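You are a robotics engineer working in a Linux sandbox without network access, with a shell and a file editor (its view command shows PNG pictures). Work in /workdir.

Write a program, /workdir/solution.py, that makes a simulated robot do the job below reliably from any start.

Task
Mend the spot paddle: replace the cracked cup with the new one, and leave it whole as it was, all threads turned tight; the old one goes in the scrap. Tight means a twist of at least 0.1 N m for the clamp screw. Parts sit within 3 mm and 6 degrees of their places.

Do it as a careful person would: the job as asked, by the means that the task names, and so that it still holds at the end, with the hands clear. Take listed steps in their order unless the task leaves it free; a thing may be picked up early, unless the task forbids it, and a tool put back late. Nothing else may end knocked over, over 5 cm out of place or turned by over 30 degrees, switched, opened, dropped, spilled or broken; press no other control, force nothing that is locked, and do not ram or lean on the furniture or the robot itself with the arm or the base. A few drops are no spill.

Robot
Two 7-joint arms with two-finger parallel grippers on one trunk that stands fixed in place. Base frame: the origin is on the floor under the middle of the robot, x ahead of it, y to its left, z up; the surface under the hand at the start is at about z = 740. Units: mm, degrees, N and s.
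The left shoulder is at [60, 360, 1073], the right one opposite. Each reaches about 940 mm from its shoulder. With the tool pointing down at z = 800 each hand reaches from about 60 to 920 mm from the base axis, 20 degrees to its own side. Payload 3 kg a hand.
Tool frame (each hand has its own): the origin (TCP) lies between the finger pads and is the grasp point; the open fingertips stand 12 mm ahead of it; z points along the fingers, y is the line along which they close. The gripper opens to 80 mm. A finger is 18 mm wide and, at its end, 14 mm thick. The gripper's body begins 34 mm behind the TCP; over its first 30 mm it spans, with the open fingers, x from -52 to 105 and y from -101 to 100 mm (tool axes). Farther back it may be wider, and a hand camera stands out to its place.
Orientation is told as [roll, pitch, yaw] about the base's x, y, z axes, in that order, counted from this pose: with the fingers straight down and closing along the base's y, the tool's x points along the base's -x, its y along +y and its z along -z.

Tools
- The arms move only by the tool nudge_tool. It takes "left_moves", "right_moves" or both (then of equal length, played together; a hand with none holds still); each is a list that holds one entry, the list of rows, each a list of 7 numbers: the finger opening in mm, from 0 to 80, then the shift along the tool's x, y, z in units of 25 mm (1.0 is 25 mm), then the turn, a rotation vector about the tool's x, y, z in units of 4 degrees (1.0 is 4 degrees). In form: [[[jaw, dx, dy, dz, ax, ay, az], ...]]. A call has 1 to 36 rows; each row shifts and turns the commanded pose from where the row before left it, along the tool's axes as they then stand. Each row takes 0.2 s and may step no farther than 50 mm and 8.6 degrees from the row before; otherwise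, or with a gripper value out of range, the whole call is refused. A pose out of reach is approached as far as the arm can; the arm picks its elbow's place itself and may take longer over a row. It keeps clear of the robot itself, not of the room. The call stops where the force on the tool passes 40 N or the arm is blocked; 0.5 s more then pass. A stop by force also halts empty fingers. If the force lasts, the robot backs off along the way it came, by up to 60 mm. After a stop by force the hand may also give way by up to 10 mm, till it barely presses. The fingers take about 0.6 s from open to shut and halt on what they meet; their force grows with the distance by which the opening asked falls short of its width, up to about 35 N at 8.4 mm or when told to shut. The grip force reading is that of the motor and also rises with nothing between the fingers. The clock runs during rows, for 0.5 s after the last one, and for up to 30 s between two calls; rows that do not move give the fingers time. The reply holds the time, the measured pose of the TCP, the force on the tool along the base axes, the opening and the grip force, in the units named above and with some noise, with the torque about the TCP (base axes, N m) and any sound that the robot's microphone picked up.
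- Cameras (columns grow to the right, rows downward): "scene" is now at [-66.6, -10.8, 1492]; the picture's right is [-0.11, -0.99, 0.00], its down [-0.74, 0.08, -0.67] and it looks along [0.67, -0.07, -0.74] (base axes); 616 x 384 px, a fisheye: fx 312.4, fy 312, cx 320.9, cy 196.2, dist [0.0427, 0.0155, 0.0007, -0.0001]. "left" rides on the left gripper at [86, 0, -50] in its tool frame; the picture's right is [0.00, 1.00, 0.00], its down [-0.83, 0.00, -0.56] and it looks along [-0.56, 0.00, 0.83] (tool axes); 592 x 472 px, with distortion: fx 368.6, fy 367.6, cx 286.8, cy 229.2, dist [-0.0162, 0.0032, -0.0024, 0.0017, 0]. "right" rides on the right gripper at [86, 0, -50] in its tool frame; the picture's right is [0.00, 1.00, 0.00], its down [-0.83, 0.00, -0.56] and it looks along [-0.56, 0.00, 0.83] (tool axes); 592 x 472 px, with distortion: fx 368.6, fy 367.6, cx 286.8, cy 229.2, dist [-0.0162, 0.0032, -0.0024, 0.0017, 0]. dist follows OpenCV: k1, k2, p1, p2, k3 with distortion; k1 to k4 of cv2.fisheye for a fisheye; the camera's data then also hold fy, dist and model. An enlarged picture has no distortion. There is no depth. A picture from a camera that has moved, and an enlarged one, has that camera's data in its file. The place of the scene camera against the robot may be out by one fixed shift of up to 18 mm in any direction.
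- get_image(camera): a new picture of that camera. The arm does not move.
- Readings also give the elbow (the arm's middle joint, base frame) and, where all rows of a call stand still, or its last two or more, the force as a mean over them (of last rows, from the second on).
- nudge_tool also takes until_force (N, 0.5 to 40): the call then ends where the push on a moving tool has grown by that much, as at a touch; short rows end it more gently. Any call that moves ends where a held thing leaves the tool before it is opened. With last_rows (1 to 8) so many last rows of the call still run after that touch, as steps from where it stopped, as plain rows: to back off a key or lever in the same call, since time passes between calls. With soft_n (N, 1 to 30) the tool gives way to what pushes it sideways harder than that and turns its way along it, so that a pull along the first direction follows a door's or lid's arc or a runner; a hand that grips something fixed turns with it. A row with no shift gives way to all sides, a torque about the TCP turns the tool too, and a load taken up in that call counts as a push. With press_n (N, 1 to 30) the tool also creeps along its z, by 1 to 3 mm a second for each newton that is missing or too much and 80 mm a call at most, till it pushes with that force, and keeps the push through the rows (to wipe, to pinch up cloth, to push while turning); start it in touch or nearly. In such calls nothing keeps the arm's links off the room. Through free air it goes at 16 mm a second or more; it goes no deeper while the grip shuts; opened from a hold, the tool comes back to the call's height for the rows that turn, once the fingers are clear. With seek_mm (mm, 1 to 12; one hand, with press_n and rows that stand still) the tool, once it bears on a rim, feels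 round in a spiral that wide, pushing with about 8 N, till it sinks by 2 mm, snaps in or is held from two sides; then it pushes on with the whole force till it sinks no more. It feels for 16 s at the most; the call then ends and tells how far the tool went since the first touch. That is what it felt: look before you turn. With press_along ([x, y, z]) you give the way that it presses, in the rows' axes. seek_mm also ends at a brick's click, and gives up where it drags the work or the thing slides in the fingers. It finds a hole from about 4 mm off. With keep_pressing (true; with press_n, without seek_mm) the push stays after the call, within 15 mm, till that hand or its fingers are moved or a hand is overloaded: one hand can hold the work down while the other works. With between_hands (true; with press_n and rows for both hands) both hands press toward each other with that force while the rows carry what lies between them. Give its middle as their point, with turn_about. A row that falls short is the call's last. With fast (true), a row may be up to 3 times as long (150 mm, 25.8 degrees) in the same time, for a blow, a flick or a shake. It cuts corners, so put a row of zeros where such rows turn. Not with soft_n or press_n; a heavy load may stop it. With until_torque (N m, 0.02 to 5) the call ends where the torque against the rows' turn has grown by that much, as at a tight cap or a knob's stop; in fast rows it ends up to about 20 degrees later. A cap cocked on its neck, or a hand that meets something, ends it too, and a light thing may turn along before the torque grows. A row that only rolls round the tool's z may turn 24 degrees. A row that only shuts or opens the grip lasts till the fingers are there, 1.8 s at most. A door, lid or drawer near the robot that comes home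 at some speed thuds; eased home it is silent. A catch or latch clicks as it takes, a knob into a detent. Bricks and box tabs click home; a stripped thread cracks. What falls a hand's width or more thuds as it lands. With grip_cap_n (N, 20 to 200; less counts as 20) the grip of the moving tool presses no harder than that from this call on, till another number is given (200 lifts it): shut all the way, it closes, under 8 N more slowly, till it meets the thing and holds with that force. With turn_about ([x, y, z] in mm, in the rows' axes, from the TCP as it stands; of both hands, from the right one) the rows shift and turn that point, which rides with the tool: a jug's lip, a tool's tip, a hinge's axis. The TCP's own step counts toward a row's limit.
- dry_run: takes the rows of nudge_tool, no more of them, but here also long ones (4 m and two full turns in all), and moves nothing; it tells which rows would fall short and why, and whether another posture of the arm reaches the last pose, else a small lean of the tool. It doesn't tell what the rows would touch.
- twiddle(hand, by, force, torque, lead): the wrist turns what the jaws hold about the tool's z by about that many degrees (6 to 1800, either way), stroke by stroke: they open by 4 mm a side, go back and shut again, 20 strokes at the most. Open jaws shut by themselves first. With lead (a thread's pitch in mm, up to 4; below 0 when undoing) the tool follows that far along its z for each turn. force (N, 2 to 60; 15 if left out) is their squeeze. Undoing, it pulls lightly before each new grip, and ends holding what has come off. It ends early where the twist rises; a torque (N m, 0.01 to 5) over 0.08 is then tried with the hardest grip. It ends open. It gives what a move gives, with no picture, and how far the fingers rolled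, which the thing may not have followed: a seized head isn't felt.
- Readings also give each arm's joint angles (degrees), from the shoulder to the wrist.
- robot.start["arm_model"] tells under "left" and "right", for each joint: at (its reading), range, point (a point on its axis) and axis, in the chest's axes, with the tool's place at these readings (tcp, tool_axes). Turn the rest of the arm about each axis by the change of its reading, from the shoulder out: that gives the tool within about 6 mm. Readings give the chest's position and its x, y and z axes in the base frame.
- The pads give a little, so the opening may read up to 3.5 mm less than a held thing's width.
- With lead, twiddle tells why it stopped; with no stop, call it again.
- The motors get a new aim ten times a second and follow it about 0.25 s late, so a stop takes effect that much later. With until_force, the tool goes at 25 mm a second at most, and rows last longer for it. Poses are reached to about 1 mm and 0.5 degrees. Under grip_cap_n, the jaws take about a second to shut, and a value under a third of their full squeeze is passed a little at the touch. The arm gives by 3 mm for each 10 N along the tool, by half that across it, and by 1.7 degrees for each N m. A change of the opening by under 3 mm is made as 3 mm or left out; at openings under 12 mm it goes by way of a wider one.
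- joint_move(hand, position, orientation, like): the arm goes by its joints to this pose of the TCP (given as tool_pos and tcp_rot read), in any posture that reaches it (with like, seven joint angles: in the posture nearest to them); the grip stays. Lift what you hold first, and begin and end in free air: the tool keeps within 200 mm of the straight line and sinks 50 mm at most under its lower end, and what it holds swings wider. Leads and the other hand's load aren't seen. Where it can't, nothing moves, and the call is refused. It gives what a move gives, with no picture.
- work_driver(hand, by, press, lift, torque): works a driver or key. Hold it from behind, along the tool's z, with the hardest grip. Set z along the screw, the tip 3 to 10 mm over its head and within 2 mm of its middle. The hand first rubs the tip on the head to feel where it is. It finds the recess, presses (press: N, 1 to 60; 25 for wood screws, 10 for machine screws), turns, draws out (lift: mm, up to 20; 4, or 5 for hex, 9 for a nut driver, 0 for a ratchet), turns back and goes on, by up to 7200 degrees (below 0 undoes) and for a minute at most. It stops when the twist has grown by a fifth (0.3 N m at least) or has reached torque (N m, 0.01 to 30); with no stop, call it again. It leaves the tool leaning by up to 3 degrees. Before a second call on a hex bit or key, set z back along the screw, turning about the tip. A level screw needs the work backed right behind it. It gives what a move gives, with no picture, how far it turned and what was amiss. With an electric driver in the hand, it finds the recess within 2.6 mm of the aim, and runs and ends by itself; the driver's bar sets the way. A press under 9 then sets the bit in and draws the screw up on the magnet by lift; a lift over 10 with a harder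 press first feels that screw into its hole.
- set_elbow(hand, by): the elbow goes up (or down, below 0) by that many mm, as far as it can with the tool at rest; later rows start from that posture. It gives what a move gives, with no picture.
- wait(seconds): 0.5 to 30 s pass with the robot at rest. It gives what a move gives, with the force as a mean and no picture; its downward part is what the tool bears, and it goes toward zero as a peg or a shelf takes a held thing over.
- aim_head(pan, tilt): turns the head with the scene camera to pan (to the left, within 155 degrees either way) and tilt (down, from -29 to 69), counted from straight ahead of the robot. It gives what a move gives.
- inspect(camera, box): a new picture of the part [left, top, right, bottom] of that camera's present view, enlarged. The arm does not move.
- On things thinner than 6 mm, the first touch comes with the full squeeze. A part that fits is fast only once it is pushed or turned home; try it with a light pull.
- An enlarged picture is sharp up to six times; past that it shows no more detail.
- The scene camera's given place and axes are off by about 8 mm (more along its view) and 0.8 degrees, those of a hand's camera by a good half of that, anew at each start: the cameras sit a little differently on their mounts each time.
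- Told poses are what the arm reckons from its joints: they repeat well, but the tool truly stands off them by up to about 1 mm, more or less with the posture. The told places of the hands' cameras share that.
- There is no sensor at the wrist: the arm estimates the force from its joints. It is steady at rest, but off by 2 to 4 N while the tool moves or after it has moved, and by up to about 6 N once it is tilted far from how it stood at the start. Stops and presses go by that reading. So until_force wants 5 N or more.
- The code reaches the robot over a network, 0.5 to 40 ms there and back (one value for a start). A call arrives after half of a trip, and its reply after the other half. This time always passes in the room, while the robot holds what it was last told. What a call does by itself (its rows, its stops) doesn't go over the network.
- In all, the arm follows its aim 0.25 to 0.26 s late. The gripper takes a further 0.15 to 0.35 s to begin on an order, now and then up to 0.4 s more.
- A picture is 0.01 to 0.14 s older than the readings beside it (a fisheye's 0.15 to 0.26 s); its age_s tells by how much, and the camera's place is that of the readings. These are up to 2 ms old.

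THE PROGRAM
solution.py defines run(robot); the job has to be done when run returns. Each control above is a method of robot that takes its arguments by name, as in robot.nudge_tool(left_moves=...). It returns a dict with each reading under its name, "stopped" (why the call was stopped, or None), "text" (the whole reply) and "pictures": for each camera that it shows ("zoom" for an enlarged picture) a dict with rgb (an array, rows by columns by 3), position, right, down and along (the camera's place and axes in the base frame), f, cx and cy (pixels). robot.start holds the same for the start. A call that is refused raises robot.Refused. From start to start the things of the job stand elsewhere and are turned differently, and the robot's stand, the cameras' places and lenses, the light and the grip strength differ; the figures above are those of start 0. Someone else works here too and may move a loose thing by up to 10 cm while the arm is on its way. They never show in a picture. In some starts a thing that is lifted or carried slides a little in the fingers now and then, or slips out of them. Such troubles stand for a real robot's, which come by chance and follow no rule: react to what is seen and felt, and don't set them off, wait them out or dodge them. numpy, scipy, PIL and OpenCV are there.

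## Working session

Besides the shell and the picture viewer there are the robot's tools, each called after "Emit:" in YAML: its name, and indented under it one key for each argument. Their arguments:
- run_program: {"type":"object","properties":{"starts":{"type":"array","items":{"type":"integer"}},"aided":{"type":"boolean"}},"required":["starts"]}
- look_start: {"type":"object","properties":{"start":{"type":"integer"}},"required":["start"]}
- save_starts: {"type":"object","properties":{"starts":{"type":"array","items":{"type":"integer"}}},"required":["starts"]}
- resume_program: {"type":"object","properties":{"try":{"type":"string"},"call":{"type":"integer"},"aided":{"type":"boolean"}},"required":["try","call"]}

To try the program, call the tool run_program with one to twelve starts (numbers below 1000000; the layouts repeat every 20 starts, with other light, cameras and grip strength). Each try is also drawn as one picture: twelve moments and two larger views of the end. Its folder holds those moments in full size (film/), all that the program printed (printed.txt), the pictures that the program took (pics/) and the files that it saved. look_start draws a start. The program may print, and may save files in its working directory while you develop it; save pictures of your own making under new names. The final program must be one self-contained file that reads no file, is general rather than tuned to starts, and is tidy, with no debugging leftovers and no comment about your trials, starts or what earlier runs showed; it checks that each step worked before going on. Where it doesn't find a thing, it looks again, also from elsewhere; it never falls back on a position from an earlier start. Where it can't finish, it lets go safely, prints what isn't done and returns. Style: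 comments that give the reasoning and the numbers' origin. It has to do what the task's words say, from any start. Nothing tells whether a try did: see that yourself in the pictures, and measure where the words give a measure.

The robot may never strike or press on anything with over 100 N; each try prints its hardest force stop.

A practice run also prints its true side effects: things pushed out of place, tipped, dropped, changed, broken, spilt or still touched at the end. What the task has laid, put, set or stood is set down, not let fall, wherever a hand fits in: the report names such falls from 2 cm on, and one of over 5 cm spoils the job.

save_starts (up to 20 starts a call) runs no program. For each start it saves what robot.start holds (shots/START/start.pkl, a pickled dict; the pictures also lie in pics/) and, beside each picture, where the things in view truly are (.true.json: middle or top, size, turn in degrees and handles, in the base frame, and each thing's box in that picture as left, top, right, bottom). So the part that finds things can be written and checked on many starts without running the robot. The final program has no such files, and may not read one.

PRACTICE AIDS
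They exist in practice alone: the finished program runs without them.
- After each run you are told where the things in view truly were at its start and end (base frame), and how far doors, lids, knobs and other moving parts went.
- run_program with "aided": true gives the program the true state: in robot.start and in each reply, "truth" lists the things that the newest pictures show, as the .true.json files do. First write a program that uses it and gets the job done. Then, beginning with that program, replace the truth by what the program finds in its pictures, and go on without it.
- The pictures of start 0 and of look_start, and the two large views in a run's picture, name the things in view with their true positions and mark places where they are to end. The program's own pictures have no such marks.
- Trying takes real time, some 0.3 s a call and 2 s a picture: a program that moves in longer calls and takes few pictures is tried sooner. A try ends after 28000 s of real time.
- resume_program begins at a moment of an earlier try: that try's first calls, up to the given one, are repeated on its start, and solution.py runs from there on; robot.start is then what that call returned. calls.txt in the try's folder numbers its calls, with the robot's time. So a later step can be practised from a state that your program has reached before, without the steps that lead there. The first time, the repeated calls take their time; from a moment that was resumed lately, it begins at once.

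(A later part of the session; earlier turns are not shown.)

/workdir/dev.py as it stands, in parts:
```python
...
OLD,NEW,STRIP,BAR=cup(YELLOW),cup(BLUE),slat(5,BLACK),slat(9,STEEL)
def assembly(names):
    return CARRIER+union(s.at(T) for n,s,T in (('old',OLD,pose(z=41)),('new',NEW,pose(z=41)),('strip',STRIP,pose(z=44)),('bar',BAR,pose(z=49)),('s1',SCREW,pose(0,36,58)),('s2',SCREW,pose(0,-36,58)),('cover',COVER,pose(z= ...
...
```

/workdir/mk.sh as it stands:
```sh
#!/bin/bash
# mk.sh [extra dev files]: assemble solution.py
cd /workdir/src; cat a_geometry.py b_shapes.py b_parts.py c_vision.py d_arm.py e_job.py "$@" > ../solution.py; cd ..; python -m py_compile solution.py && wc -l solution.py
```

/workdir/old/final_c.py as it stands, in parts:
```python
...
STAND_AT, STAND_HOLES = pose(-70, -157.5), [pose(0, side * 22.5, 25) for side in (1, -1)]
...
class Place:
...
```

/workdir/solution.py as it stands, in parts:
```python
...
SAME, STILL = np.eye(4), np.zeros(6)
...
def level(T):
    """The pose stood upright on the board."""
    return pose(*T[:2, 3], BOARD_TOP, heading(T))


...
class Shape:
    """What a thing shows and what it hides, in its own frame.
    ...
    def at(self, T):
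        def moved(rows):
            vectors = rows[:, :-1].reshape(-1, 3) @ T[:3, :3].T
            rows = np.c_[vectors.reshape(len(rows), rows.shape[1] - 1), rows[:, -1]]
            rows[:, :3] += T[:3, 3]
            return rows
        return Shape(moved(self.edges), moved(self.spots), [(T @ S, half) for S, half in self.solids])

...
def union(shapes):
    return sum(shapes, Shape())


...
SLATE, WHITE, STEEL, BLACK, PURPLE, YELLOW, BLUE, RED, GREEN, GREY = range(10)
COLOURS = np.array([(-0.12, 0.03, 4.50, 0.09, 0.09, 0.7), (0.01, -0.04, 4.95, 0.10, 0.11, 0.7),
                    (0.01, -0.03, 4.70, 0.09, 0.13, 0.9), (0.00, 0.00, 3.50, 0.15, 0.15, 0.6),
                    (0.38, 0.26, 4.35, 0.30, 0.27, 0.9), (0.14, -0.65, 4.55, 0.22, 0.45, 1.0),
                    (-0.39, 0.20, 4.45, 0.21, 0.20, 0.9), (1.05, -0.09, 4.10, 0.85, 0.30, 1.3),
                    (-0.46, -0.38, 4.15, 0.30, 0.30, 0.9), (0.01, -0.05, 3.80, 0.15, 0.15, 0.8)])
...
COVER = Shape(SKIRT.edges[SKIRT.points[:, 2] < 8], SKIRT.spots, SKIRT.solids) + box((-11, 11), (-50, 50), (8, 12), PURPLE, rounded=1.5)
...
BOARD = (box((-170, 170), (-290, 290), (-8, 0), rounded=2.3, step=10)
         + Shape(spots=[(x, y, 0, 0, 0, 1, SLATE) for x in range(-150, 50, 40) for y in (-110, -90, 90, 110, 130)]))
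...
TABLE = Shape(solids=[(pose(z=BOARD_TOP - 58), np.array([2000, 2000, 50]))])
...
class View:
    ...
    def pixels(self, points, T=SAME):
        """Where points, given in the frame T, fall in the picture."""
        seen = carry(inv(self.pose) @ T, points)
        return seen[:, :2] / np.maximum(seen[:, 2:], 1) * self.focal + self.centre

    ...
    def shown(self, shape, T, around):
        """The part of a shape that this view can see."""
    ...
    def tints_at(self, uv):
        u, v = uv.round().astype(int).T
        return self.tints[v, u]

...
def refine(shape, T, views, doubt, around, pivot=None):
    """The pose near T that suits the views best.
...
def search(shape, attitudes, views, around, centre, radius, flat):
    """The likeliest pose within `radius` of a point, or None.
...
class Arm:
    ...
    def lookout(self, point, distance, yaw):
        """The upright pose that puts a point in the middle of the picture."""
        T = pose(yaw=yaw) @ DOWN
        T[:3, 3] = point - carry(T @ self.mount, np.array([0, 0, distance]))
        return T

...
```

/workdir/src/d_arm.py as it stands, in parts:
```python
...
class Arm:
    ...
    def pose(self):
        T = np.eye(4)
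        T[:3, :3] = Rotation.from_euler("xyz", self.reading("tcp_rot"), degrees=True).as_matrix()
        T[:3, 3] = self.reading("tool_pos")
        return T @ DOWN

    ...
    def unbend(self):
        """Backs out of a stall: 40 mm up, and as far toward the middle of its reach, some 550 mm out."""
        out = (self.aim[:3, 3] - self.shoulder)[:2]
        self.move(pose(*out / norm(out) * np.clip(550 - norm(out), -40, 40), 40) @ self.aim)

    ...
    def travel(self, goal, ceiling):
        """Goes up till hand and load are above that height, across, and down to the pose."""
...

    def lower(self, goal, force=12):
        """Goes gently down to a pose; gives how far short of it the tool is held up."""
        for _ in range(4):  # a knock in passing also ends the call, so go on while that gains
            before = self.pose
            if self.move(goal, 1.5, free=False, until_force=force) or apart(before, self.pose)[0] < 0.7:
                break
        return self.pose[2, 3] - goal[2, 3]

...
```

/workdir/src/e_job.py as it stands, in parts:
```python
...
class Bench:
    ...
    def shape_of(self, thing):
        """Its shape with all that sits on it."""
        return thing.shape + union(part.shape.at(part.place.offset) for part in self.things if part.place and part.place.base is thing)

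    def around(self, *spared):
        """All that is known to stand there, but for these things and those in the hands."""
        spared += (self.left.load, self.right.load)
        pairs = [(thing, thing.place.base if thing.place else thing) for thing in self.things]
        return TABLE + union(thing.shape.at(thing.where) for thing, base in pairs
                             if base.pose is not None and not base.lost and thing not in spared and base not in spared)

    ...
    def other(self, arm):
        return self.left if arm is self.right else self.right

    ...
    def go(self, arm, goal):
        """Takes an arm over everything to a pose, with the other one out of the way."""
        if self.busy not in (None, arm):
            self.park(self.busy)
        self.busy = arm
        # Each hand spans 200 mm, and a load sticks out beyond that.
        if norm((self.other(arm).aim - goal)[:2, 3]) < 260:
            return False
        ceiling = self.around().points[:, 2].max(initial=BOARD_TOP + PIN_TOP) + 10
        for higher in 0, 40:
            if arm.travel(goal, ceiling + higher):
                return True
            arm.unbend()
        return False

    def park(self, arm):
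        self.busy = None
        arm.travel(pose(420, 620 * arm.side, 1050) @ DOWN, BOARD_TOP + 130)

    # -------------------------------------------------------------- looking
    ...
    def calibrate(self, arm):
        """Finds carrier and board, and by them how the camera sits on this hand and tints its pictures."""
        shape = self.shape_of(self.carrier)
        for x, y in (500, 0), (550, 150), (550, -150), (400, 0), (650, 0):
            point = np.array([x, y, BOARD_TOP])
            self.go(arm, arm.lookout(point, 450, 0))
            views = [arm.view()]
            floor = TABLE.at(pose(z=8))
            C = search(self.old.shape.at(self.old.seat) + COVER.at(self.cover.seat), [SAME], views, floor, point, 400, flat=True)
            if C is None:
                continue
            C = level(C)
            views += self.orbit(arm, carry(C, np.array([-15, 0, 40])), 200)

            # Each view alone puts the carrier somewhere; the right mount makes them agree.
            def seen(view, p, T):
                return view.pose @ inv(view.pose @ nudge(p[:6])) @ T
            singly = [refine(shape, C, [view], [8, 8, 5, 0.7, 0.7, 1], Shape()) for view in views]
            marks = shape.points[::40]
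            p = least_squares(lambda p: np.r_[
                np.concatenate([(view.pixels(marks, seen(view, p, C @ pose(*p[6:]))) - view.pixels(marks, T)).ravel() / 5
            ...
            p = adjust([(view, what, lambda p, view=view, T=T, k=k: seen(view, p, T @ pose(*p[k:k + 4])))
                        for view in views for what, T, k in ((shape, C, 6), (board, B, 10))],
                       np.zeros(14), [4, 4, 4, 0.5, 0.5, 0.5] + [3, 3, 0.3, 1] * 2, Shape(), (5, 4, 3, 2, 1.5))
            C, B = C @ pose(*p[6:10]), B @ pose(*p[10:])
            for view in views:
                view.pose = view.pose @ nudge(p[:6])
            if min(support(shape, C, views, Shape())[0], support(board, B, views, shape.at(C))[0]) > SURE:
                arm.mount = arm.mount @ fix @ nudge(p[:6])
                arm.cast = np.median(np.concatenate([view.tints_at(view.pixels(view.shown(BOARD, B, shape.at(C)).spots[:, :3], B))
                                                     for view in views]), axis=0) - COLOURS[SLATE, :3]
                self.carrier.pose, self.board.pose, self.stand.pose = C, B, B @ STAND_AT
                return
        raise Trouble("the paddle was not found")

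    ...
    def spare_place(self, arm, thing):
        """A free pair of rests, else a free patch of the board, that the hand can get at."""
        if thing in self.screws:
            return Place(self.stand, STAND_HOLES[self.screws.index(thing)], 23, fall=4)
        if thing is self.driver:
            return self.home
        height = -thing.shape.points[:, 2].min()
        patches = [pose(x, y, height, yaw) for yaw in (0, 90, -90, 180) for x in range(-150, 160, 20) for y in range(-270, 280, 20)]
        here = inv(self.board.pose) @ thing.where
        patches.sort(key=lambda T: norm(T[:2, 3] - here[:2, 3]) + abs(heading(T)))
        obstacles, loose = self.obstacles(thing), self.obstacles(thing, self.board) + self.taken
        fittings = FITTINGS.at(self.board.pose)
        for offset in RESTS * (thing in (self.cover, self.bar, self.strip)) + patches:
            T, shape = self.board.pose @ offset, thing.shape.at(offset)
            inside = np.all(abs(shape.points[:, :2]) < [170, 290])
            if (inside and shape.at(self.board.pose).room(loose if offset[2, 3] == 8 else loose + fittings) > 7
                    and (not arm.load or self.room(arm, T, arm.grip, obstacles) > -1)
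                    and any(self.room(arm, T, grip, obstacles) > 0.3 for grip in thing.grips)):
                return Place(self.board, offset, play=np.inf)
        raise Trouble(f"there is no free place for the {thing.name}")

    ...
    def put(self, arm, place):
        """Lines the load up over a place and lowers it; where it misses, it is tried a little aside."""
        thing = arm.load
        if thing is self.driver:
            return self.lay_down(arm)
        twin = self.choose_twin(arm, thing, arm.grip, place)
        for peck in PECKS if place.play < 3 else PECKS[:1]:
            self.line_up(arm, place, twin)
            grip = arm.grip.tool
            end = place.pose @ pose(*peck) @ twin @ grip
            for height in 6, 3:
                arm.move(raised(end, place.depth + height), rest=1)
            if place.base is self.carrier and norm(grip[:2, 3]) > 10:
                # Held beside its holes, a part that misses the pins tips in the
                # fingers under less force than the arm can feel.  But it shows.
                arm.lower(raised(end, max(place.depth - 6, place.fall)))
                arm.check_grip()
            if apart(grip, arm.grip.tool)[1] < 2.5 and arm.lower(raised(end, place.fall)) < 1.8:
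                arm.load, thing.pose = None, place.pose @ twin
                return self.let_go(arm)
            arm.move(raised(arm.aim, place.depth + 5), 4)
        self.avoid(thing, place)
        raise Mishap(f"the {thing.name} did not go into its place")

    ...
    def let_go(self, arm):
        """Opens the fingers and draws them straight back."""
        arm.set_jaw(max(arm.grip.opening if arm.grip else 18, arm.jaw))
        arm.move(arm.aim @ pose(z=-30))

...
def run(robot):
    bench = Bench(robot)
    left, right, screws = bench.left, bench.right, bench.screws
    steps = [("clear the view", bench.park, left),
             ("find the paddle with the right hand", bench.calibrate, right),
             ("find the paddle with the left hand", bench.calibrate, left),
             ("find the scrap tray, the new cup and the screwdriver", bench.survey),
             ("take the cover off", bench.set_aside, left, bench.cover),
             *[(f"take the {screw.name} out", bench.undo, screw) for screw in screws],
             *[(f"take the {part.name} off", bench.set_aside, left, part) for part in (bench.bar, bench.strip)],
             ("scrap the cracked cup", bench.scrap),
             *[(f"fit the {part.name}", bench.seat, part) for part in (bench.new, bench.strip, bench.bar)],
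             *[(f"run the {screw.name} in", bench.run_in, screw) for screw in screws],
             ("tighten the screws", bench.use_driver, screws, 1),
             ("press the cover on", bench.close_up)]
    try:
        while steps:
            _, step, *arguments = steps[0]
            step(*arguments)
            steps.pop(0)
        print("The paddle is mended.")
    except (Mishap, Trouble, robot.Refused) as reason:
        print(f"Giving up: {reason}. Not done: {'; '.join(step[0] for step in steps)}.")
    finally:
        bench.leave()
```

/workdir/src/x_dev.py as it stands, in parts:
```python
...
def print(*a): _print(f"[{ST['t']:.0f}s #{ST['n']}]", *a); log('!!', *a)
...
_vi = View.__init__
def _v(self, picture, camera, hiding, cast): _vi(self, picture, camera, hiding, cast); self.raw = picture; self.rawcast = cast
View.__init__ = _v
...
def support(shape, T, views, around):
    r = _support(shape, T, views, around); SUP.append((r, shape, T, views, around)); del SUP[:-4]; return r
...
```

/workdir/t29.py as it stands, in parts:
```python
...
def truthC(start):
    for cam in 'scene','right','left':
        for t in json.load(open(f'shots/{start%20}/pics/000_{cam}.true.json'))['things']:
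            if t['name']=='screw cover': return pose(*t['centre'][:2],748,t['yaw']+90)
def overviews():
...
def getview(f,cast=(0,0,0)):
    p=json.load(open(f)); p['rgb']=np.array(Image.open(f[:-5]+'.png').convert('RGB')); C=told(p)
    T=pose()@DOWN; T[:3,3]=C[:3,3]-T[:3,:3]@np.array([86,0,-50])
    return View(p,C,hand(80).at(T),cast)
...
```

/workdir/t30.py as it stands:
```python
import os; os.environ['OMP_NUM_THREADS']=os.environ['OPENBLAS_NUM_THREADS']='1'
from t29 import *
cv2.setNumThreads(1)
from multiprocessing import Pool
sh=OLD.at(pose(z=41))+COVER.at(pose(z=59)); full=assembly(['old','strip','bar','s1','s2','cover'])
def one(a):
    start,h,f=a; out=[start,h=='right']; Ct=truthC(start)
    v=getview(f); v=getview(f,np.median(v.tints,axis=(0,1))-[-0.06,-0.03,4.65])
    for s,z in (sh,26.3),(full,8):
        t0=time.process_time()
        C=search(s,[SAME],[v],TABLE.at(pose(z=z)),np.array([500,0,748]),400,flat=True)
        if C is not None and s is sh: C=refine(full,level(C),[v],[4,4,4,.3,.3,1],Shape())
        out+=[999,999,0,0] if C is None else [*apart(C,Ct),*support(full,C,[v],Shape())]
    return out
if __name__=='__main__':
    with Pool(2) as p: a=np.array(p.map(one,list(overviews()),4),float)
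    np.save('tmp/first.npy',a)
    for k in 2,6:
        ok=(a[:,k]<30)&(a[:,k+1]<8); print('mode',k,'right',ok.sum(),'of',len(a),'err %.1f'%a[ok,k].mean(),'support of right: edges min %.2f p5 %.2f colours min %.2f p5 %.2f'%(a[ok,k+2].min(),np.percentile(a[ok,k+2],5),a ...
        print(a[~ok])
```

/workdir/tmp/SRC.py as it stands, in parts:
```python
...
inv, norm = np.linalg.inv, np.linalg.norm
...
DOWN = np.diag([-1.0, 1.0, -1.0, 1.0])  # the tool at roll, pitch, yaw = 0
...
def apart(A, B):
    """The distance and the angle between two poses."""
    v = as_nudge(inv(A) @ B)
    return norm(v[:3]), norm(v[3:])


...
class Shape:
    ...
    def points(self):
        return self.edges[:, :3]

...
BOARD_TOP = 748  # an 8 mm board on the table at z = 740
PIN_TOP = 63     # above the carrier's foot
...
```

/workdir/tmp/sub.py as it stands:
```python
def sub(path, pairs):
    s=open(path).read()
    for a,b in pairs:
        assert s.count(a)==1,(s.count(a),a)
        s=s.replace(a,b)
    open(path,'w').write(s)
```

```bash
cd /workdir && python - <<'EOF'
import sys; sys.path.insert(0,'tmp')
from sub import sub
sub('src/e_job.py', [("""        if self.busy not in (None, arm):
            self.park(self.busy)
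        self.busy = arm
        # Each hand spans 200 mm, and a load sticks out beyond that.
        if norm((self.other(arm).aim - goal)[:2, 3]) < 260:
            return False
        ceiling = self.around().points[:, 2].max(initial=BOARD_TOP + PIN_TOP) + 10
        for higher in 0, 40:
            if arm.travel(goal, ceiling + higher):
                return True
            arm.unbend()
        return False

    def park(self, arm):
        self.busy = None
        arm.travel(pose(420, 620 * arm.side, 1050) @ DOWN, BOARD_TOP + 130)
""", """        self.other(arm).park()
        self.busy = arm
        # Each hand spans 200 mm, and a load sticks out beyond that.
        if norm((self.other(arm).aim - goal)[:2, 3]) < 260:
            return False
        return arm.go(goal, self.around().points[:, 2].max(initial=BOARD_TOP + PIN_TOP) + 10)
"""),
("""        self.let_go(arm)
        self.park(arm)
""", """        self.let_go(arm)
        arm.park()
"""),
("""    steps = [("clear the view", bench.park, left),
             ("find the paddle with the right hand", bench.calibrate, right),
""", """    steps = [("find the paddle with the right hand", bench.calibrate, right),
""")])
sub('src/d_arm.py', [("""    def lower(self, goal, force=12):
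""", """    def go(self, goal, ceiling):
        \"\"\"Travels to a pose, and after a stall once more by a higher way.\"\"\"
        for higher in 0, 40:
            if self.travel(goal, ceiling + higher):
                return True
            self.unbend()
        return False

    def park(self):
        \"\"\"Gets out of the other arm's way.  The hand rises first: lower down, the way past its own shoulder is tight.\"\"\"
        goal = pose(420, 620 * self.side, 1050) @ DOWN
        if apart(self.aim, goal)[0] > 20:
            self.go(goal, 1030)

    def lower(self, goal, force=12):
""")])
EOF
grep -n "busy\|park" src/*.py | grep -v "^src/[xyz]"; for i in $(seq 55); do pgrep -f "python3.13 t30.py" >/dev/null || break; sleep 10; done; cat tmp/t30.txt
```

```text
src/d_arm.py:157:    def park(self):
src/e_job.py:16:        self.robot, self.busy = robot, None
src/e_job.py:64:        self.other(arm).park()
src/e_job.py:65:        self.busy = arm
src/e_job.py:625:        arm = self.busy
src/e_job.py:636:        arm.park()
mode 2 right 240 of 240 err 6.7 support of right: edges min 0.81 p5 0.86 colours min 0.77 p5 0.79
[]
mode 6 right 232 of 240 err 5.2 support of right: edges min 0.58 p5 0.65 colours min 0.74 p5 0.77
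[[405.     1.    14.63   0.46   0.89   0.89 353.07  79.66   0.54   0.71]
 [224.     0.    13.07   0.38   0.91   0.87 258.89  13.54   0.16   0.96]
 [246.     1.     7.44   0.29   0.94   0.84 295.07 174.34   0.47   0.87]
 [161.     0.    11.78   0.45   0.94   0.84 349.34  73.31   0.74   0.76]
 [143.     1.    12.85   0.07   0.87   0.78 446.97  72.27   0.57   0.92]
 [143.     0.    12.52   0.14   0.93   0.79 408.    71.68   0.51   0.94]
 [140.     1.    13.41   0.16   0.94   0.84 434.66  16.8    0.4    0.76]
 [140.     0.     7.9    0.23   0.95   0.84 287.47  84.38   0.6    0.57]]
```

```bash
cd /workdir && python - <<'EOF'
import sys; sys.path.insert(0,'tmp')
from sub import sub
sub('src/e_job.py', [("""        shape = self.shape_of(self.carrier)
        for x, y in (500, 0), (550, 150), (550, -150), (400, 0), (650, 0):
            point = np.array([x, y, BOARD_TOP])
            self.go(arm, arm.lookout(point, 450, 0))
            views = [arm.view()]
            floor = TABLE.at(pose(z=8))
            C = search(self.old.shape.at(self.old.seat) + COVER.at(self.cover.seat), [SAME], views, floor, point, 400, flat=True)
            if C is None:
                continue
            C = level(C)
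""", """        shape, coloured = self.shape_of(self.carrier), union(part.shape.at(part.seat) for part in (self.old, self.cover))
        floor = TABLE.at(pose(z=8 + coloured.points[:, 2].min()))  # as high as the cup's underside
        for x, y in (500, 0), (550, 150), (550, -150), (400, 0), (650, 0):
            point = np.array([x, y, BOARD_TOP])
            self.go(arm, arm.lookout(point, 450, 0))
            # Board and table fill most of this view, and their median colour gives a first idea of the tint.
            arm.cast += np.median(arm.view().tints, axis=(0, 1)) - [-0.06, -0.03, 4.65]
            views = [arm.view()]
            C = search(coloured, [SAME], views, floor, point, 400, flat=True)
            if C is None:
                continue
            # The leaflet has drawings of the paddle, so two thirds of the whole have to show before the hand goes near.
            C = refine(shape, level(C), views, [4, 4, 4, 0.3, 0.3, 1], Shape())
            if min(support(shape, C, views, Shape())) < 2 / 3:
                continue
            C = level(C)
"""),
("""                arm.cast = np.median(np.concatenate([view.tints_at(view.pixels(view.shown(BOARD, B, shape.at(C)).spots[:, :3], B))
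                                                     for view in views]), axis=0) - COLOURS[SLATE, :3]
""", """                arm.cast += np.median(np.concatenate([view.tints_at(view.pixels(view.shown(BOARD, B, shape.at(C)).spots[:, :3], B))
                                                      for view in views]), axis=0) - COLOURS[SLATE, :3]
""")])
EOF
sed -i 's/self.rawcast = cast$/self.rawcast = np.array(cast)/' src/x_dev.py; ./mk.sh && awk 'length>135{print FNR": "length}' solution.py
cat > t31.py <<'EOF'
import os; os.environ['OMP_NUM_THREADS']=os.environ['OPENBLAS_NUM_THREADS']='1'
from t29 import *
import json
sh=OLD.at(pose(z=41))+COVER.at(pose(z=59)); full=assembly(['old','strip','bar','s1','s2','cover'])
print(sh.points[:,2].min())
# the other lookouts of 551, and pictures with no paddle in them
fs=[f for f in sorted(glob.glob('runs/058_start551/pics/*_right.json'))[1:17]]
for f in fs:
    v=getview(f); cast=np.median(v.tints,axis=(0,1))-[-0.06,-0.03,4.65]; v=getview(f,cast)
    if v.pose[2,3]<1100 and v.pose[0,3]<600: continue
    pt=v.pose[:3,3]+v.pose[:3,2]*(748-v.pose[2,3])/v.pose[2,2]
    C=search(sh,[SAME],[v],TABLE.at(pose(z=8+sh.points[:,2].min())),pt,400,flat=True)
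    if C is None: print(f[-14:],cast,None); continue
    C=refine(full,level(C),[v],[4,4,4,.3,.3,1],Shape()); print(f[-14:],cast,np.round(apart(C,truthC(551)),1),np.round(support(full,C,[v],Shape()),2))
# wrong finds: hide the paddle, so that only the leaflet's drawings are left
for start,h,f in list(overviews())[:24]:
    v=getview(f); cast=np.median(v.tints,axis=(0,1))-[-0.06,-0.03,4.65]; v=getview(f,cast)
    C=search(sh,[SAME],[v],TABLE.at(pose(z=26.3)),truthC(start)[:3,3]+[380,0,0],250,flat=True)
    if C is None: print(start,None); continue
    C=refine(full,level(C),[v],[4,4,4,.3,.3,1],Shape()); print(start,np.round(apart(C,truthC(start)),1),np.round(support(full,C,[v],Shape()),2))
EOF
python t31.py; ./mk.sh x_dev.py
```

```text
1535 solution.py
18.299999999999997
004_right.json [-0.22  0.14  0.15] [5.7 0.1] [0.96 0.84]
011_right.json [-0.2   0.1   0.41] [312.3 154.8] [0.53 0.69]
013_right.json [-0.21  0.1   0.46] [311.9   4.1] [0.53 0.57]
016_right.json [-0.22  0.1   0.49] [125.9  59.6] [0.4  0.03]
019_right.json [-0.21  0.1   0.32] [108. 180.] [0.93 0.91]
030_right.json [-0.22  0.12  0.08] [8.  0.3] [0.94 0.84]
040_right.json [-0.22  0.15  0.13] [6.8 0.2] [0.9  0.82]
557 [296.5  69.3] [0.41 0.77]
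557 [412.7  68.8] [0.46 0.94]
554 [413.4  51.6] [0.36 0.8 ]
554 [440.9   8.1] [0.42 0.63]
552 [417.1 134.3] [0.3  0.84]
552 [392.6 143.8] [0.47 0.78]
551 [418.2  71.2] [0.52 0.8 ]
551 [377.1 152.3] [0.24 0.71]
549 [398.   74.7] [0.55 0.84]
549 [395.1  69.5] [0.67 0.87]
548 [325.9 140. ] [0.47 0.8 ]
548 [265.7 143.8] [0.49 0.51]
546 [344.  167.4] [0.3  0.46]
546 [313.1 148.7] [0.4  0.69]
544 [364.8  68.2] [0.68 0.97]
544 [410.4  67.1] [0.65 0.57]
539 [325.5 143.8] [0.51 0.66]
539 [395.1  67.3] [0.51 0.79]
538 [333.1 153.7] [0.36 0.92]
538 [343.9 164.5] [0.4  0.85]
536 [385.9 160.3] [0.49 0.98]
536 [346.5 155. ] [0.39 0.76]
535 [368.6 146.9] [0.16 0.55]
535 [370.1 152.3] [0.24 0.43]
1646 solution.py
```

```bash
cd /workdir && python - <<'EOF'
import sys; sys.path.insert(0,'tmp')
from sub import sub
sub('src/e_job.py', [("""            # The leaflet has drawings of the paddle, so two thirds of the whole have to show before the hand goes near.
""", """            # The leaflet's drawings of the paddle can supply two thirds of its edges, and the hand must not go there.
"""), ("""            if min(support(shape, C, views, Shape())) < 2 / 3:
""", """            if support(shape, C, views, Shape())[0] < 0.75:
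""")])
EOF
./mk.sh x_dev.py
```

```text
1646 solution.py
```

Emit:
run_program:
  starts: [551,250,255,124]
  aided: true

```text
start 551: the program ran to its end; ended at 1074 s after 533 calls; force stops 1, the hardest at 40 N; side effects: none; picture: runs/063_start551/film.png
truly, at the start (base frame, mm): new cup middle [545.0, 150.0, 765.0], turned -90.0 degrees; rubber pad strip middle [405.0, -50.0, 794.0], turned -90.0 degrees; clamp bar middle [405.0, -50.0, 801.0], turned -90.0 degrees; screw cover middle [405.0, -50.0, 813.0], turned -90.0 degrees; cracked cup middle [364.0, -50.0, 783.0], turned -90.0 degrees; scrap top [525.0, -190.0, 752.0], turned -90.0 degrees; red scrap tray middle [525.0, -190.0, 760.0], turned -90.0 degrees; cross screwdriver middle [385.0, -308.0, 763.0], turned 0.0 degrees; paddle carrier middle [377.0, -50.0, 780.0], turned -90.0 degrees; spot paddle board middle [435.0, -50.0, 756.0], turned -90.0 degrees; spot paddle leaflet middle [733.0, -25.0, 873.0], turned -93.0 degrees
truly, at the end (base frame, mm): new cup middle [363.0, -51.0, 783.0], turned -90.0 degrees; rubber pad strip middle [404.0, -51.0, 794.0], turned -90.0 degrees; clamp bar middle [404.0, -50.0, 801.0], turned -90.0 degrees; clamp screw middle [403.0, -87.0, 796.0], turned 111.0 degrees; screw cover middle [404.0, -51.0, 813.0], turned -90.0 degrees; cracked cup middle [525.0, -191.0, 769.0], turned 180.0 degrees; scrap top [525.0, -190.0, 752.0], turned -90.0 degrees; sponge middle [590.0, 720.0, 820.0]; disinfectant spray middle [580.0, 867.0, 917.0], turned 0.0 degrees; cross screwdriver middle [387.0, -305.0, 763.0], turned -1.0 degrees
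truly, parts that move: disinfectant spray trigger turns from 0 (shut) to 22 (open) degrees: -0 at the start, -0 to -0 on the way, -0 at the end
[1065s #530] The paddle is mended.
cpu 80

start 250: the program ran to its end; ended at 1091 s after 533 calls; force stops 0; side effects: none; picture: runs/063_start250/film.png
truly, at the start (base frame, mm): new cup middle [563.0, 223.0, 765.0], turned 171.0 degrees; clamp bar middle [405.0, -50.0, 801.0], turned -90.0 degrees; screw cover middle [405.0, -50.0, 813.0], turned -90.0 degrees; cracked cup middle [364.0, -50.0, 783.0], turned -90.0 degrees; scrap top [525.0, -190.0, 752.0], turned -90.0 degrees; red scrap tray middle [525.0, -190.0, 760.0], turned -90.0 degrees; spot paddle leaflet middle [756.0, -105.0, 873.0], turned -82.0 degrees; cross screwdriver middle [385.0, -308.0, 763.0], turned 0.0 degrees; spot paddle board middle [435.0, -50.0, 756.0], turned -90.0 degrees; paddle carrier middle [377.0, -50.0, 780.0], turned -90.0 degrees
truly, at the end (base frame, mm): new cup middle [363.0, -52.0, 783.0], turned -92.0 degrees; rubber pad strip middle [403.0, -53.0, 794.0], turned -93.0 degrees; clamp bar middle [403.0, -53.0, 801.0], turned -93.0 degrees; clamp screw middle [403.0, -88.0, 796.0], turned 102.0 degrees; screw cover middle [403.0, -52.0, 813.0], turned -91.0 degrees; cracked cup middle [525.0, -189.0, 769.0], turned 0.0 degrees; scrap top [525.0, -190.0, 752.0], turned -90.0 degrees; sponge middle [590.0, 720.0, 820.0]; disinfectant spray middle [580.0, 867.0, 917.0], turned 0.0 degrees; cross screwdriver middle [388.0, -306.0, 763.0], turned -1.0 degrees
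truly, parts that move: disinfectant spray trigger turns from 0 (shut) to 22 (open) degrees: -0 at the start, -0 to -0 on the way, -0 at the end
[1082s #530] The paddle is mended.
cpu 81

start 255: the program ran to its end; ended at 1072 s after 536 calls; force stops 0; side effects: none; picture: runs/063_start255/film.png
truly, at the start (base frame, mm): new cup middle [642.0, 149.0, 765.0], turned -21.0 degrees; clamp bar middle [505.0, 50.0, 801.0], turned -90.0 degrees; screw cover middle [505.0, 50.0, 813.0], turned -90.0 degrees; cracked cup middle [464.0, 50.0, 783.0], turned -90.0 degrees; scrap top [625.0, -90.0, 752.0], turned -90.0 degrees; cross screwdriver middle [485.0, -208.0, 763.0], turned 0.0 degrees; red scrap tray middle [625.0, -90.0, 760.0], turned -90.0 degrees; paddle carrier middle [477.0, 50.0, 780.0], turned -90.0 degrees; spot paddle board middle [535.0, 50.0, 756.0], turned -90.0 degrees; spot paddle leaflet middle [832.0, 25.0, 873.0], turned -93.0 degrees
truly, at the end (base frame, mm): new cup middle [466.0, 51.0, 783.0], turned -90.0 degrees; rubber pad strip middle [506.0, 51.0, 794.0], turned -90.0 degrees; clamp bar middle [506.0, 51.0, 801.0], turned -90.0 degrees; clamp screw middle [506.0, 15.0, 796.0], turned 75.0 degrees; screw cover middle [506.0, 51.0, 813.0], turned -90.0 degrees; cracked cup middle [624.0, -89.0, 769.0], turned 90.0 degrees; scrap top [625.0, -90.0, 752.0], turned -90.0 degrees; sponge middle [690.0, 820.0, 820.0]
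truly, parts that move: disinfectant spray trigger turns from 0 (shut) to 22 (open) degrees: -0 at the start, -0 to -0 on the way, -0 at the end
[1064s #533] The paddle is mended.
cpu 84

start 124: the program ran to its end; ended at 1091 s after 524 calls; force stops 0; side effects: none; picture: runs/063_start124/film.png
truly, at the start (base frame, mm): new cup middle [669.0, 193.0, 765.0], turned -109.0 degrees; rubber pad strip middle [505.0, -100.0, 794.0], turned -90.0 degrees; clamp bar middle [505.0, -100.0, 801.0], turned -90.0 degrees; screw cover middle [505.0, -100.0, 813.0], turned -90.0 degrees; cracked cup middle [464.0, -100.0, 783.0], turned -90.0 degrees; scrap top [625.0, -240.0, 752.0], turned -90.0 degrees; paddle carrier middle [477.0, -100.0, 780.0], turned -90.0 degrees; spot paddle board middle [535.0, -100.0, 756.0], turned -90.0 degrees; red scrap tray middle [625.0, -240.0, 760.0], turned -90.0 degrees; cross screwdriver middle [485.0, -358.0, 763.0], turned 0.0 degrees; spot paddle leaflet middle [861.0, -134.0, 873.0], turned -95.0 degrees
truly, at the end (base frame, mm): new cup middle [465.0, -100.0, 783.0], turned -90.0 degrees; rubber pad strip middle [505.0, -100.0, 794.0], turned -90.0 degrees; clamp bar middle [505.0, -100.0, 801.0], turned -89.0 degrees; clamp screw middle [506.0, -136.0, 796.0], turned 128.0 degrees; screw cover middle [506.0, -100.0, 813.0], turned -90.0 degrees; cracked cup middle [626.0, -240.0, 769.0], turned -90.0 degrees; scrap top [625.0, -240.0, 752.0], turned -90.0 degrees; sponge middle [690.0, 670.0, 820.0]; disinfectant spray middle [680.0, 817.0, 917.0], turned 0.0 degrees; cross screwdriver middle [486.0, -356.0, 763.0], turned -1.0 degrees
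truly, parts that move: disinfectant spray trigger turns from 0 (shut) to 22 (open) degrees: -0 at the start, -0 to -0 on the way, -0 at the end
[1082s #521] The paddle is mended.
cpu 82
```

```bash
cd /workdir && grep -n -B7 -A4 "passed its" runs/063_start551/log.txt | cut -c1-210; head -24 runs/063_start551/log.txt | cut -c1-150; cat > solution.py <<'EOF'
def run(robot):
    print(robot.start['text'][:1400])
EOF
```

```text
103-  109 273.3 r [403.9, -13.6, 855.6] [0.0, 0.3, 90.0] F[1.2, 1.3, -1.2] T-0.14 [125.0, -90.0] gap 9.6 j7 -24.8  
104-> put right stand [ 0.  22.5 25.   0.   0.   0. ]
105-  110 276.5 r [365.6, -184.4, 821.5] [0.0, 0.5, 90.1] F[1.2, 0.9, -0.4] T-0.03 [125.0, -90.0] gap 9.6 j7 -43.2  
106-HELD v17 left screw 0.8 [ 0.3 -0.3  0.6  0.   0.7 -0. ] ERR [-0.8 -0.3  1.2] yaw -34.9 tilt 0/0
107-FIT v18 stand True 0.82 1.00 at [ 364.6 -207.6  747.9    0.     0.     0. ] moved [-0.5 -0.4  0.   0.   0.  -0.1] 
108-  113 278.2 r [364.7, -185.2, 810.7] [0.0, 1.0, 90.1] F[1.7, -0.1, -0.6] T-0.05 [125.0] gap 9.6 j7 -35.4  
109-  114 279.1 r [364.6, -185.0, 807.7] [0.1, 1.0, 90.1] F[0.9, -0.4, 0.1] T-0.08 [125.0] gap 9.6 j7 -33.7  
110:  115 282.9 r [364.9, -185.5, 785.2] [0.1, 1.0, 90.1] F[-0.1, 0.6, 0.0] T-0.07 [125.0] gap 9.6 j7 -23.1 row 15 (right hand): F passed its limit at 40 N (the readings are from 
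111-  116 283.6 r [365.1, -185.9, 786.4] [0.1, 1.0, 90.1] F[1.5, 1.8, -0.7] T-0.06 [125.0] gap 9.6 j7 -23.6  
112-  117 285.1 r [365.1, -184.9, 786.3] [0.0, 1.0, 90.1] F[1.2, 0.4, -1.2] T-0.12 [124.0] gap 17.7 j7 -23.5  
113-  118 286.4 r [365.2, -184.9, 815.5] [0.1, 1.0, 90.1] F[1.6, 0.2, -1.2] T-0.12 [124.0] gap 17.7 j7 -38.7  
114-  119 290.3 r [364.7, -185.1, 831.3] [0.0, 0.2, 0.0] F[1.3, 0.1, 0.2] T-0.03 [124.0] gap 17.7 j7 32.4  
> calibrate right
  1 3.8 l [419.0, 619.5, 1049.6] [0.0, 0.0, 0.0] F[-0.6, -0.4, -0.2] T-0.14 [] gap 80.0 j7 -27.2  
  2 6.1 r [331.3, 0.9, 1069.8] [0.0, 0.0, -0.1] F[-0.1, 0.6, -0.6] T0.0 [] gap 80.0 j7 45.3  
  5 11.2 r [364.3, -51.0, 904.3] [0.2, 0.0, 2.9] F[1.4, -0.1, -0.5] T-0.07 [] gap 80.0 j7 40.8  
  7 14.3 r [391.4, -77.2, 903.7] [0.2, 0.0, 88.1] F[0.7, 1.2, -1.3] T-0.21 [] gap 80.0 j7 -48.7  
  9 17.5 r [418.9, -53.0, 903.5] [0.0, -0.1, 172.9] F[1.2, -0.1, -1.1] T-0.02 [] gap 80.0 j7 -130.7  
> calibrate left
  11 25.2 r [421.8, -620.1, 1052.7] [0.1, 0.0, 0.1] F[0.6, -0.4, -0.5] T-0.03 [] gap 80.0 j7 -36.4  
  12 29.4 l [332.8, -0.0, 1068.5] [0.1, 0.0, 0.0] F[-1.1, 0.6, -1.8] T0.07 [] gap 80.0 j7 44.7  
  15 34.1 l [369.8, -42.7, 902.3] [0.1, -0.1, -10.7] F[-1.4, -0.1, -0.6] T0.03 [] gap 80.0 j7 48.1  
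  17 37.3 l [399.6, -22.3, 902.2] [-0.1, 0.1, -95.7] F[-1.8, 2.4, -0.6] T-0.12 [] gap 80.0 j7 -38.5  
  19 40.5 l [422.2, -49.5, 902.7] [-0.2, -0.1, 179.4] F[-0.7, 0.1, -1.3] T-0.04 [] gap 80.0 j7 -115.2  
  21 47.0 l [312.4, -46.5, 1068.2] [0.1, 0.2, 0.0] F[-1.3, -0.6, -0.9] T0.0 [] gap 80.0 j7 44.8  
SEEK v1 scrap tray (array([ 526.5, -191.7,  746.1,   -0.1,   -0.6,  -90. ]), [0.8, 0.65], 'ERR [ 1.5 -1.6 -1.6] yaw 90.0 tilt 1/0') 3.0
> find left scrap tray
  23 52.3 l [472.4, -179.4, 930.7] [-0.1, -0.1, -9.8] F[-1.4, 0.2, -1.1] T0.01 [] gap 80.0 j7 61.1  
  25 55.5 l [533.7, -136.9, 931.1] [-0.2, -0.1, -94.7] F[-1.4, 0.5, -2.4] T0.06 [] gap 80.0 j7 -24.5  
  27 58.7 l [581.5, -193.6, 930.9] [0.1, 0.0, 180.0] F[-0.1, 0.3, -0.7] T0.1 [] gap 80.0 j7 -112.8  
SEEK v2 scrap tray (array([ 524.9, -189.8,  748.4,   -0.1,   -0.3,  -89.9]), [0.82, 0.97], 'ERR [-0.1  0.2  0.8] yaw -89.9 tilt 0/0') 8.4
  29 68.7 l [529.3, -191.9, 849.3] [0.1, 0.0, 180.0] F[-1.0, -0.4, -1.1] T0.07 [] gap 80.0 j7 -104.0  
  31 71.8 l [528.0, -184.6, 849.5] [0.2, -0.1, -94.9] F[-1.6, -0.7, 1.2] T0.07 [] gap 80.0 j7 -21.5  
  33 75.0 l [520.2, -187.0, 849.5] [-0.1, 0.0, -9.7] F[-2.3, -0.7, -0.2] T0.04 [] gap 80.0 j7 59.6  
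FIT v3 scrap tray True 0.83 0.97 at [ 524.9 -189.7  748.3   -0.1   -0.   -90. ] moved [-2.  -1.7  2.2 -0.3  0.4  0.1] ERR [-0.1  0.4  0.6] yaw -90.0 t
SEEK v4 new cup (array([587.5, 151.2, 769.2,   0.4,  -0.7,  -0.3]), [0.87, 0.9], 'ERR [ 1.6  1.4 -2.2] yaw -0.3 tilt 1/0') 2.7
```

Emit:
resume_program:
  try: "058_start551"
  call: 4

```text
start 551: the program ran to its end; ended at 12 s after 0 calls; force stops 0; side effects: spotp leaflet is still touched; picture: runs/064_start551/film.png
truly, at the start (base frame, mm): new cup middle [545.0, 150.0, 765.0], turned -90.0 degrees; rubber pad strip middle [405.0, -50.0, 794.0], turned -90.0 degrees; clamp bar middle [405.0, -50.0, 801.0], turned -90.0 degrees; screw cover middle [405.0, -50.0, 813.0], turned -90.0 degrees; cracked cup middle [364.0, -50.0, 783.0], turned -90.0 degrees; scrap top [525.0, -190.0, 752.0], turned -90.0 degrees; red scrap tray middle [525.0, -190.0, 760.0], turned -90.0 degrees; cross screwdriver middle [385.0, -308.0, 763.0], turned 0.0 degrees; paddle carrier middle [377.0, -50.0, 780.0], turned -90.0 degrees; spot paddle board middle [435.0, -50.0, 756.0], turned -90.0 degrees; spot paddle leaflet middle [733.0, -25.0, 873.0], turned -93.0 degrees
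truly, at the end (base frame, mm): new cup middle [545.0, 150.0, 765.0], turned -90.0 degrees; clamp bar middle [405.0, -50.0, 801.0], turned -90.0 degrees; screw cover middle [405.0, -50.0, 813.0], turned -90.0 degrees; cracked cup middle [364.0, -50.0, 783.0], turned -90.0 degrees; scrap top [525.0, -190.0, 752.0], turned -90.0 degrees; spot paddle leaflet middle [783.0, -59.0, 873.0], turned -86.0 degrees; grey sorting bin middle [900.0, -445.0, 767.0], turned -90.0 degrees; red scrap tray middle [525.0, -190.0, 760.0], turned -90.0 degrees; sponge middle [590.0, 720.0, 820.0]; disinfectant spray middle [580.0, 867.0, 917.0], turned 0.0 degrees; teal sorting bin middle [900.0, -600.0, 767.0], turned -90.0 degrees; spot paddle board middle [435.0, -50.0, 756.0], turned -90.0 degrees; cross screwdriver middle [385.0, -308.0, 763.0], turned 0.0 degrees; paddle carrier middle [377.0, -50.0, 780.0], turned -90.0 degrees
truly, parts that move: disinfectant spray trigger turns from 0 (shut) to 22 (open) degrees: -0 at the start, -0 to -0 on the way, -0 at the end
time: 12.4
left_tool_pos: [418.6, 619.5, 1049.8]
left_tcp_rot: [0.0, -0.1, 0.0]
left_wrist_force: [-0.2, 0.3, 0.2]
left_mean force: [-0.47, 0.37, 0.05]
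left_wrist_torque: [-0.08, 0.04, 0.03]
left_finger_gap: 80.0
left_grasp_force: 0.0
left_joint angles: [-5.2, -19.0, -29.4, 139.7, -10.9, 57.4, -27.2]
left_elbow: [22.0, 397.0, 1394.9]
right_tool_pos: [757.6, -251.8, 917.8]
right_tcp_rot: [2.8, -0.9, -32.0]
right_wrist_force: [-6.8, 3.1, 20.4]
right_mean force: [-5.6, 2.99, 23.46]
right_wrist_torque: [1.36, -0.82, 0.31]
right_finger_gap: 80.0
right_grasp_force: 0.0
right_joint angles: [2.5, 36.0, 7.3, 90.6, -3.6, 51.3, 42.5]
right_elbow: [311.0, -339.0, 1281.1]
right joints allow a turn about the tool's z of: [100.0, -280.0]
chest position: [-0.8, 0.2, 1073.0]
chest axes: [[1.0, 0.0, 0.0008], [0.0, 1.0, -0.0002], [-0.0008, 0.0002, 1.0]]
head pan, tilt: [-12.9, 43.5]
```

```bash
cd /workdir && cat > t32.py <<'EOF'
import glob,re,numpy as np
P=re.compile(r'\s+(\d+) ([\d.]+) r \[([-\d.]+), ([-\d.]+), ([-\d.]+)\] \[.*?\] F\[([-\d.]+), ([-\d.]+), ([-\d.]+)\].* gap ([-\d.]+) j7 \S+ ?(.*)')
z=[]
for f in sorted(glob.glob('runs/03[3-9]*/log.txt')+glob.glob('runs/0[456]*/log.txt')):
    L=open(f).read().split('\n')
    for i,l in enumerate(L):
        if l.startswith('> put right stand'):
            m=[m for m in map(P.match,L[i+1:i+14]) if m]; m=[x for x in m if float(x[9])<12][:6]
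            if len(m)>3:
                k=min(m,key=lambda x:float(x[5])); z.append((float(k[5]),float(k[8]),any('passed' in x[10] for x in m)))
z=np.array(z); print(len(z),np.percentile(z[:,0],[0,5,25,50,75,95,100]),'stops',z[:,2].sum(),'touch',(z[:,1]>4).sum())
# every force stop in the logs since the screws are picked without touching
for f in sorted(glob.glob('runs/056*/log.txt')+glob.glob('runs/063*/log.txt')+glob.glob('runs/04[6-9]*/log.txt')):
    step=''
    for l in open(f):
        if l.startswith('>'): step=l.strip()
        if 'passed its' in l: print(f[5:17],step[:60],l[:50])
EOF
python t32.py
```

```text
93 [785.1  785.26 785.6  785.9  786.2  787.04 805.8 ] stops 1.0 touch 0
056_start318 > pick left pad strip [  0.  -46.   12.9 127.3 127.3   0. ]   200 462.9 l [405.0, 6.2, 804.4] [-0.3, -0.2, -89
063_start551 > put right stand [ 0.  22.5 25.   0.   0.   0. ]   115 282.9 r [364.9, -185.5, 785.2] [0.1, 1.0, 90
```

```bash
cd /workdir && python - <<'EOF'
import sys; sys.path.insert(0,'tmp')
from sub import sub
sub('src/e_job.py', [("""        if thing in self.screws:
            return Place(self.stand, STAND_HOLES[self.screws.index(thing)], 23, fall=4)
""", """        if thing in self.screws:  # the finger tips reach some 3 mm below its head, and have to clear the stand
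            return Place(self.stand, STAND_HOLES[self.screws.index(thing)], 23, fall=5.5)
""")])
EOF
./mk.sh && awk 'length>135{print FNR": "length}' solution.py; cp solution.py old/final_d.py; md5sum solution.py; diff old/final_c.py solution.py
```

```text
1535 solution.py
3eb791b3326882ccfef74edb128f8f33  solution.py
812a813,826
>     def go(self, goal, ceiling):
>         """Travels to a pose, and after a stall once more by a higher way."""
>         for higher in 0, 40:
>             if self.travel(goal, ceiling + higher):
>                 return True
>             self.unbend()
>         return False
> 
>     def park(self):
>         """Gets out of the other arm's way.  The hand rises first: lower down, the way past its own shoulder is tight."""
>         goal = pose(420, 620 * self.side, 1050) @ DOWN
>         if apart(self.aim, goal)[0] > 20:
>             self.go(goal, 1030)
> 
917,918c931
<         if self.busy not in (None, arm):
<             self.park(self.busy)
---
>         self.other(arm).park()
923,932c936
<         ceiling = self.around().points[:, 2].max(initial=BOARD_TOP + PIN_TOP) + 10
<         for higher in 0, 40:
<             if arm.travel(goal, ceiling + higher):
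<                 return True
<             arm.unbend()
<         return False
< 
<     def park(self, arm):
<         self.busy = None
<         arm.travel(pose(420, 620 * arm.side, 1050) @ DOWN, BOARD_TOP + 130)
---
>         return arm.go(goal, self.around().points[:, 2].max(initial=BOARD_TOP + PIN_TOP) + 10)
949c953,954
<         shape = self.shape_of(self.carrier)
---
>         shape, coloured = self.shape_of(self.carrier), union(part.shape.at(part.seat) for part in (self.old, self.cover))
>         floor = TABLE.at(pose(z=8 + coloured.points[:, 2].min()))  # as high as the cup's underside
952a958,959
>             # Board and table fill most of this view, and their median colour gives a first idea of the tint.
>             arm.cast += np.median(arm.view().tints, axis=(0, 1)) - [-0.06, -0.03, 4.65]
954,955c961
<             floor = TABLE.at(pose(z=8))
<             C = search(self.old.shape.at(self.old.seat) + COVER.at(self.cover.seat), [SAME], views, floor, point, 400, flat=True)
---
>             C = search(coloured, [SAME], views, floor, point, 400, flat=True)
957a964,967
>             # The leaflet's drawings of the paddle can supply two thirds of its edges, and the hand must not go there.
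>             C = refine(shape, level(C), views, [4, 4, 4, 0.3, 0.3, 1], Shape())
>             if support(shape, C, views, Shape())[0] < 0.75:
>                 continue
987,988c997,998
<                 arm.cast = np.median(np.concatenate([view.tints_at(view.pixels(view.shown(BOARD, B, shape.at(C)).spots[:, :3], B))
<                                                      for view in views]), axis=0) - COLOURS[SLATE, :3]
---
>                 arm.cast += np.median(np.concatenate([view.tints_at(view.pixels(view.shown(BOARD, B, shape.at(C)).spots[:, :3], B))
>                                                       for view in views]), axis=0) - COLOURS[SLATE, :3]
1082,1083c1092,1093
<         if thing in self.screws:
<             return Place(self.stand, STAND_HOLES[self.screws.index(thing)], 23, fall=4)
---
>         if thing in self.screws:  # the finger tips reach some 3 mm below its head, and have to clear the stand
>             return Place(self.stand, STAND_HOLES[self.screws.index(thing)], 23, fall=5.5)
1499c1509
<         self.park(arm)
---
>         arm.park()
1505,1506c1515
<     steps = [("clear the view", bench.park, left),
<              ("find the paddle with the right hand", bench.calibrate, right),
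---
>     steps = [("find the paddle with the right hand", bench.calibrate, right),
```

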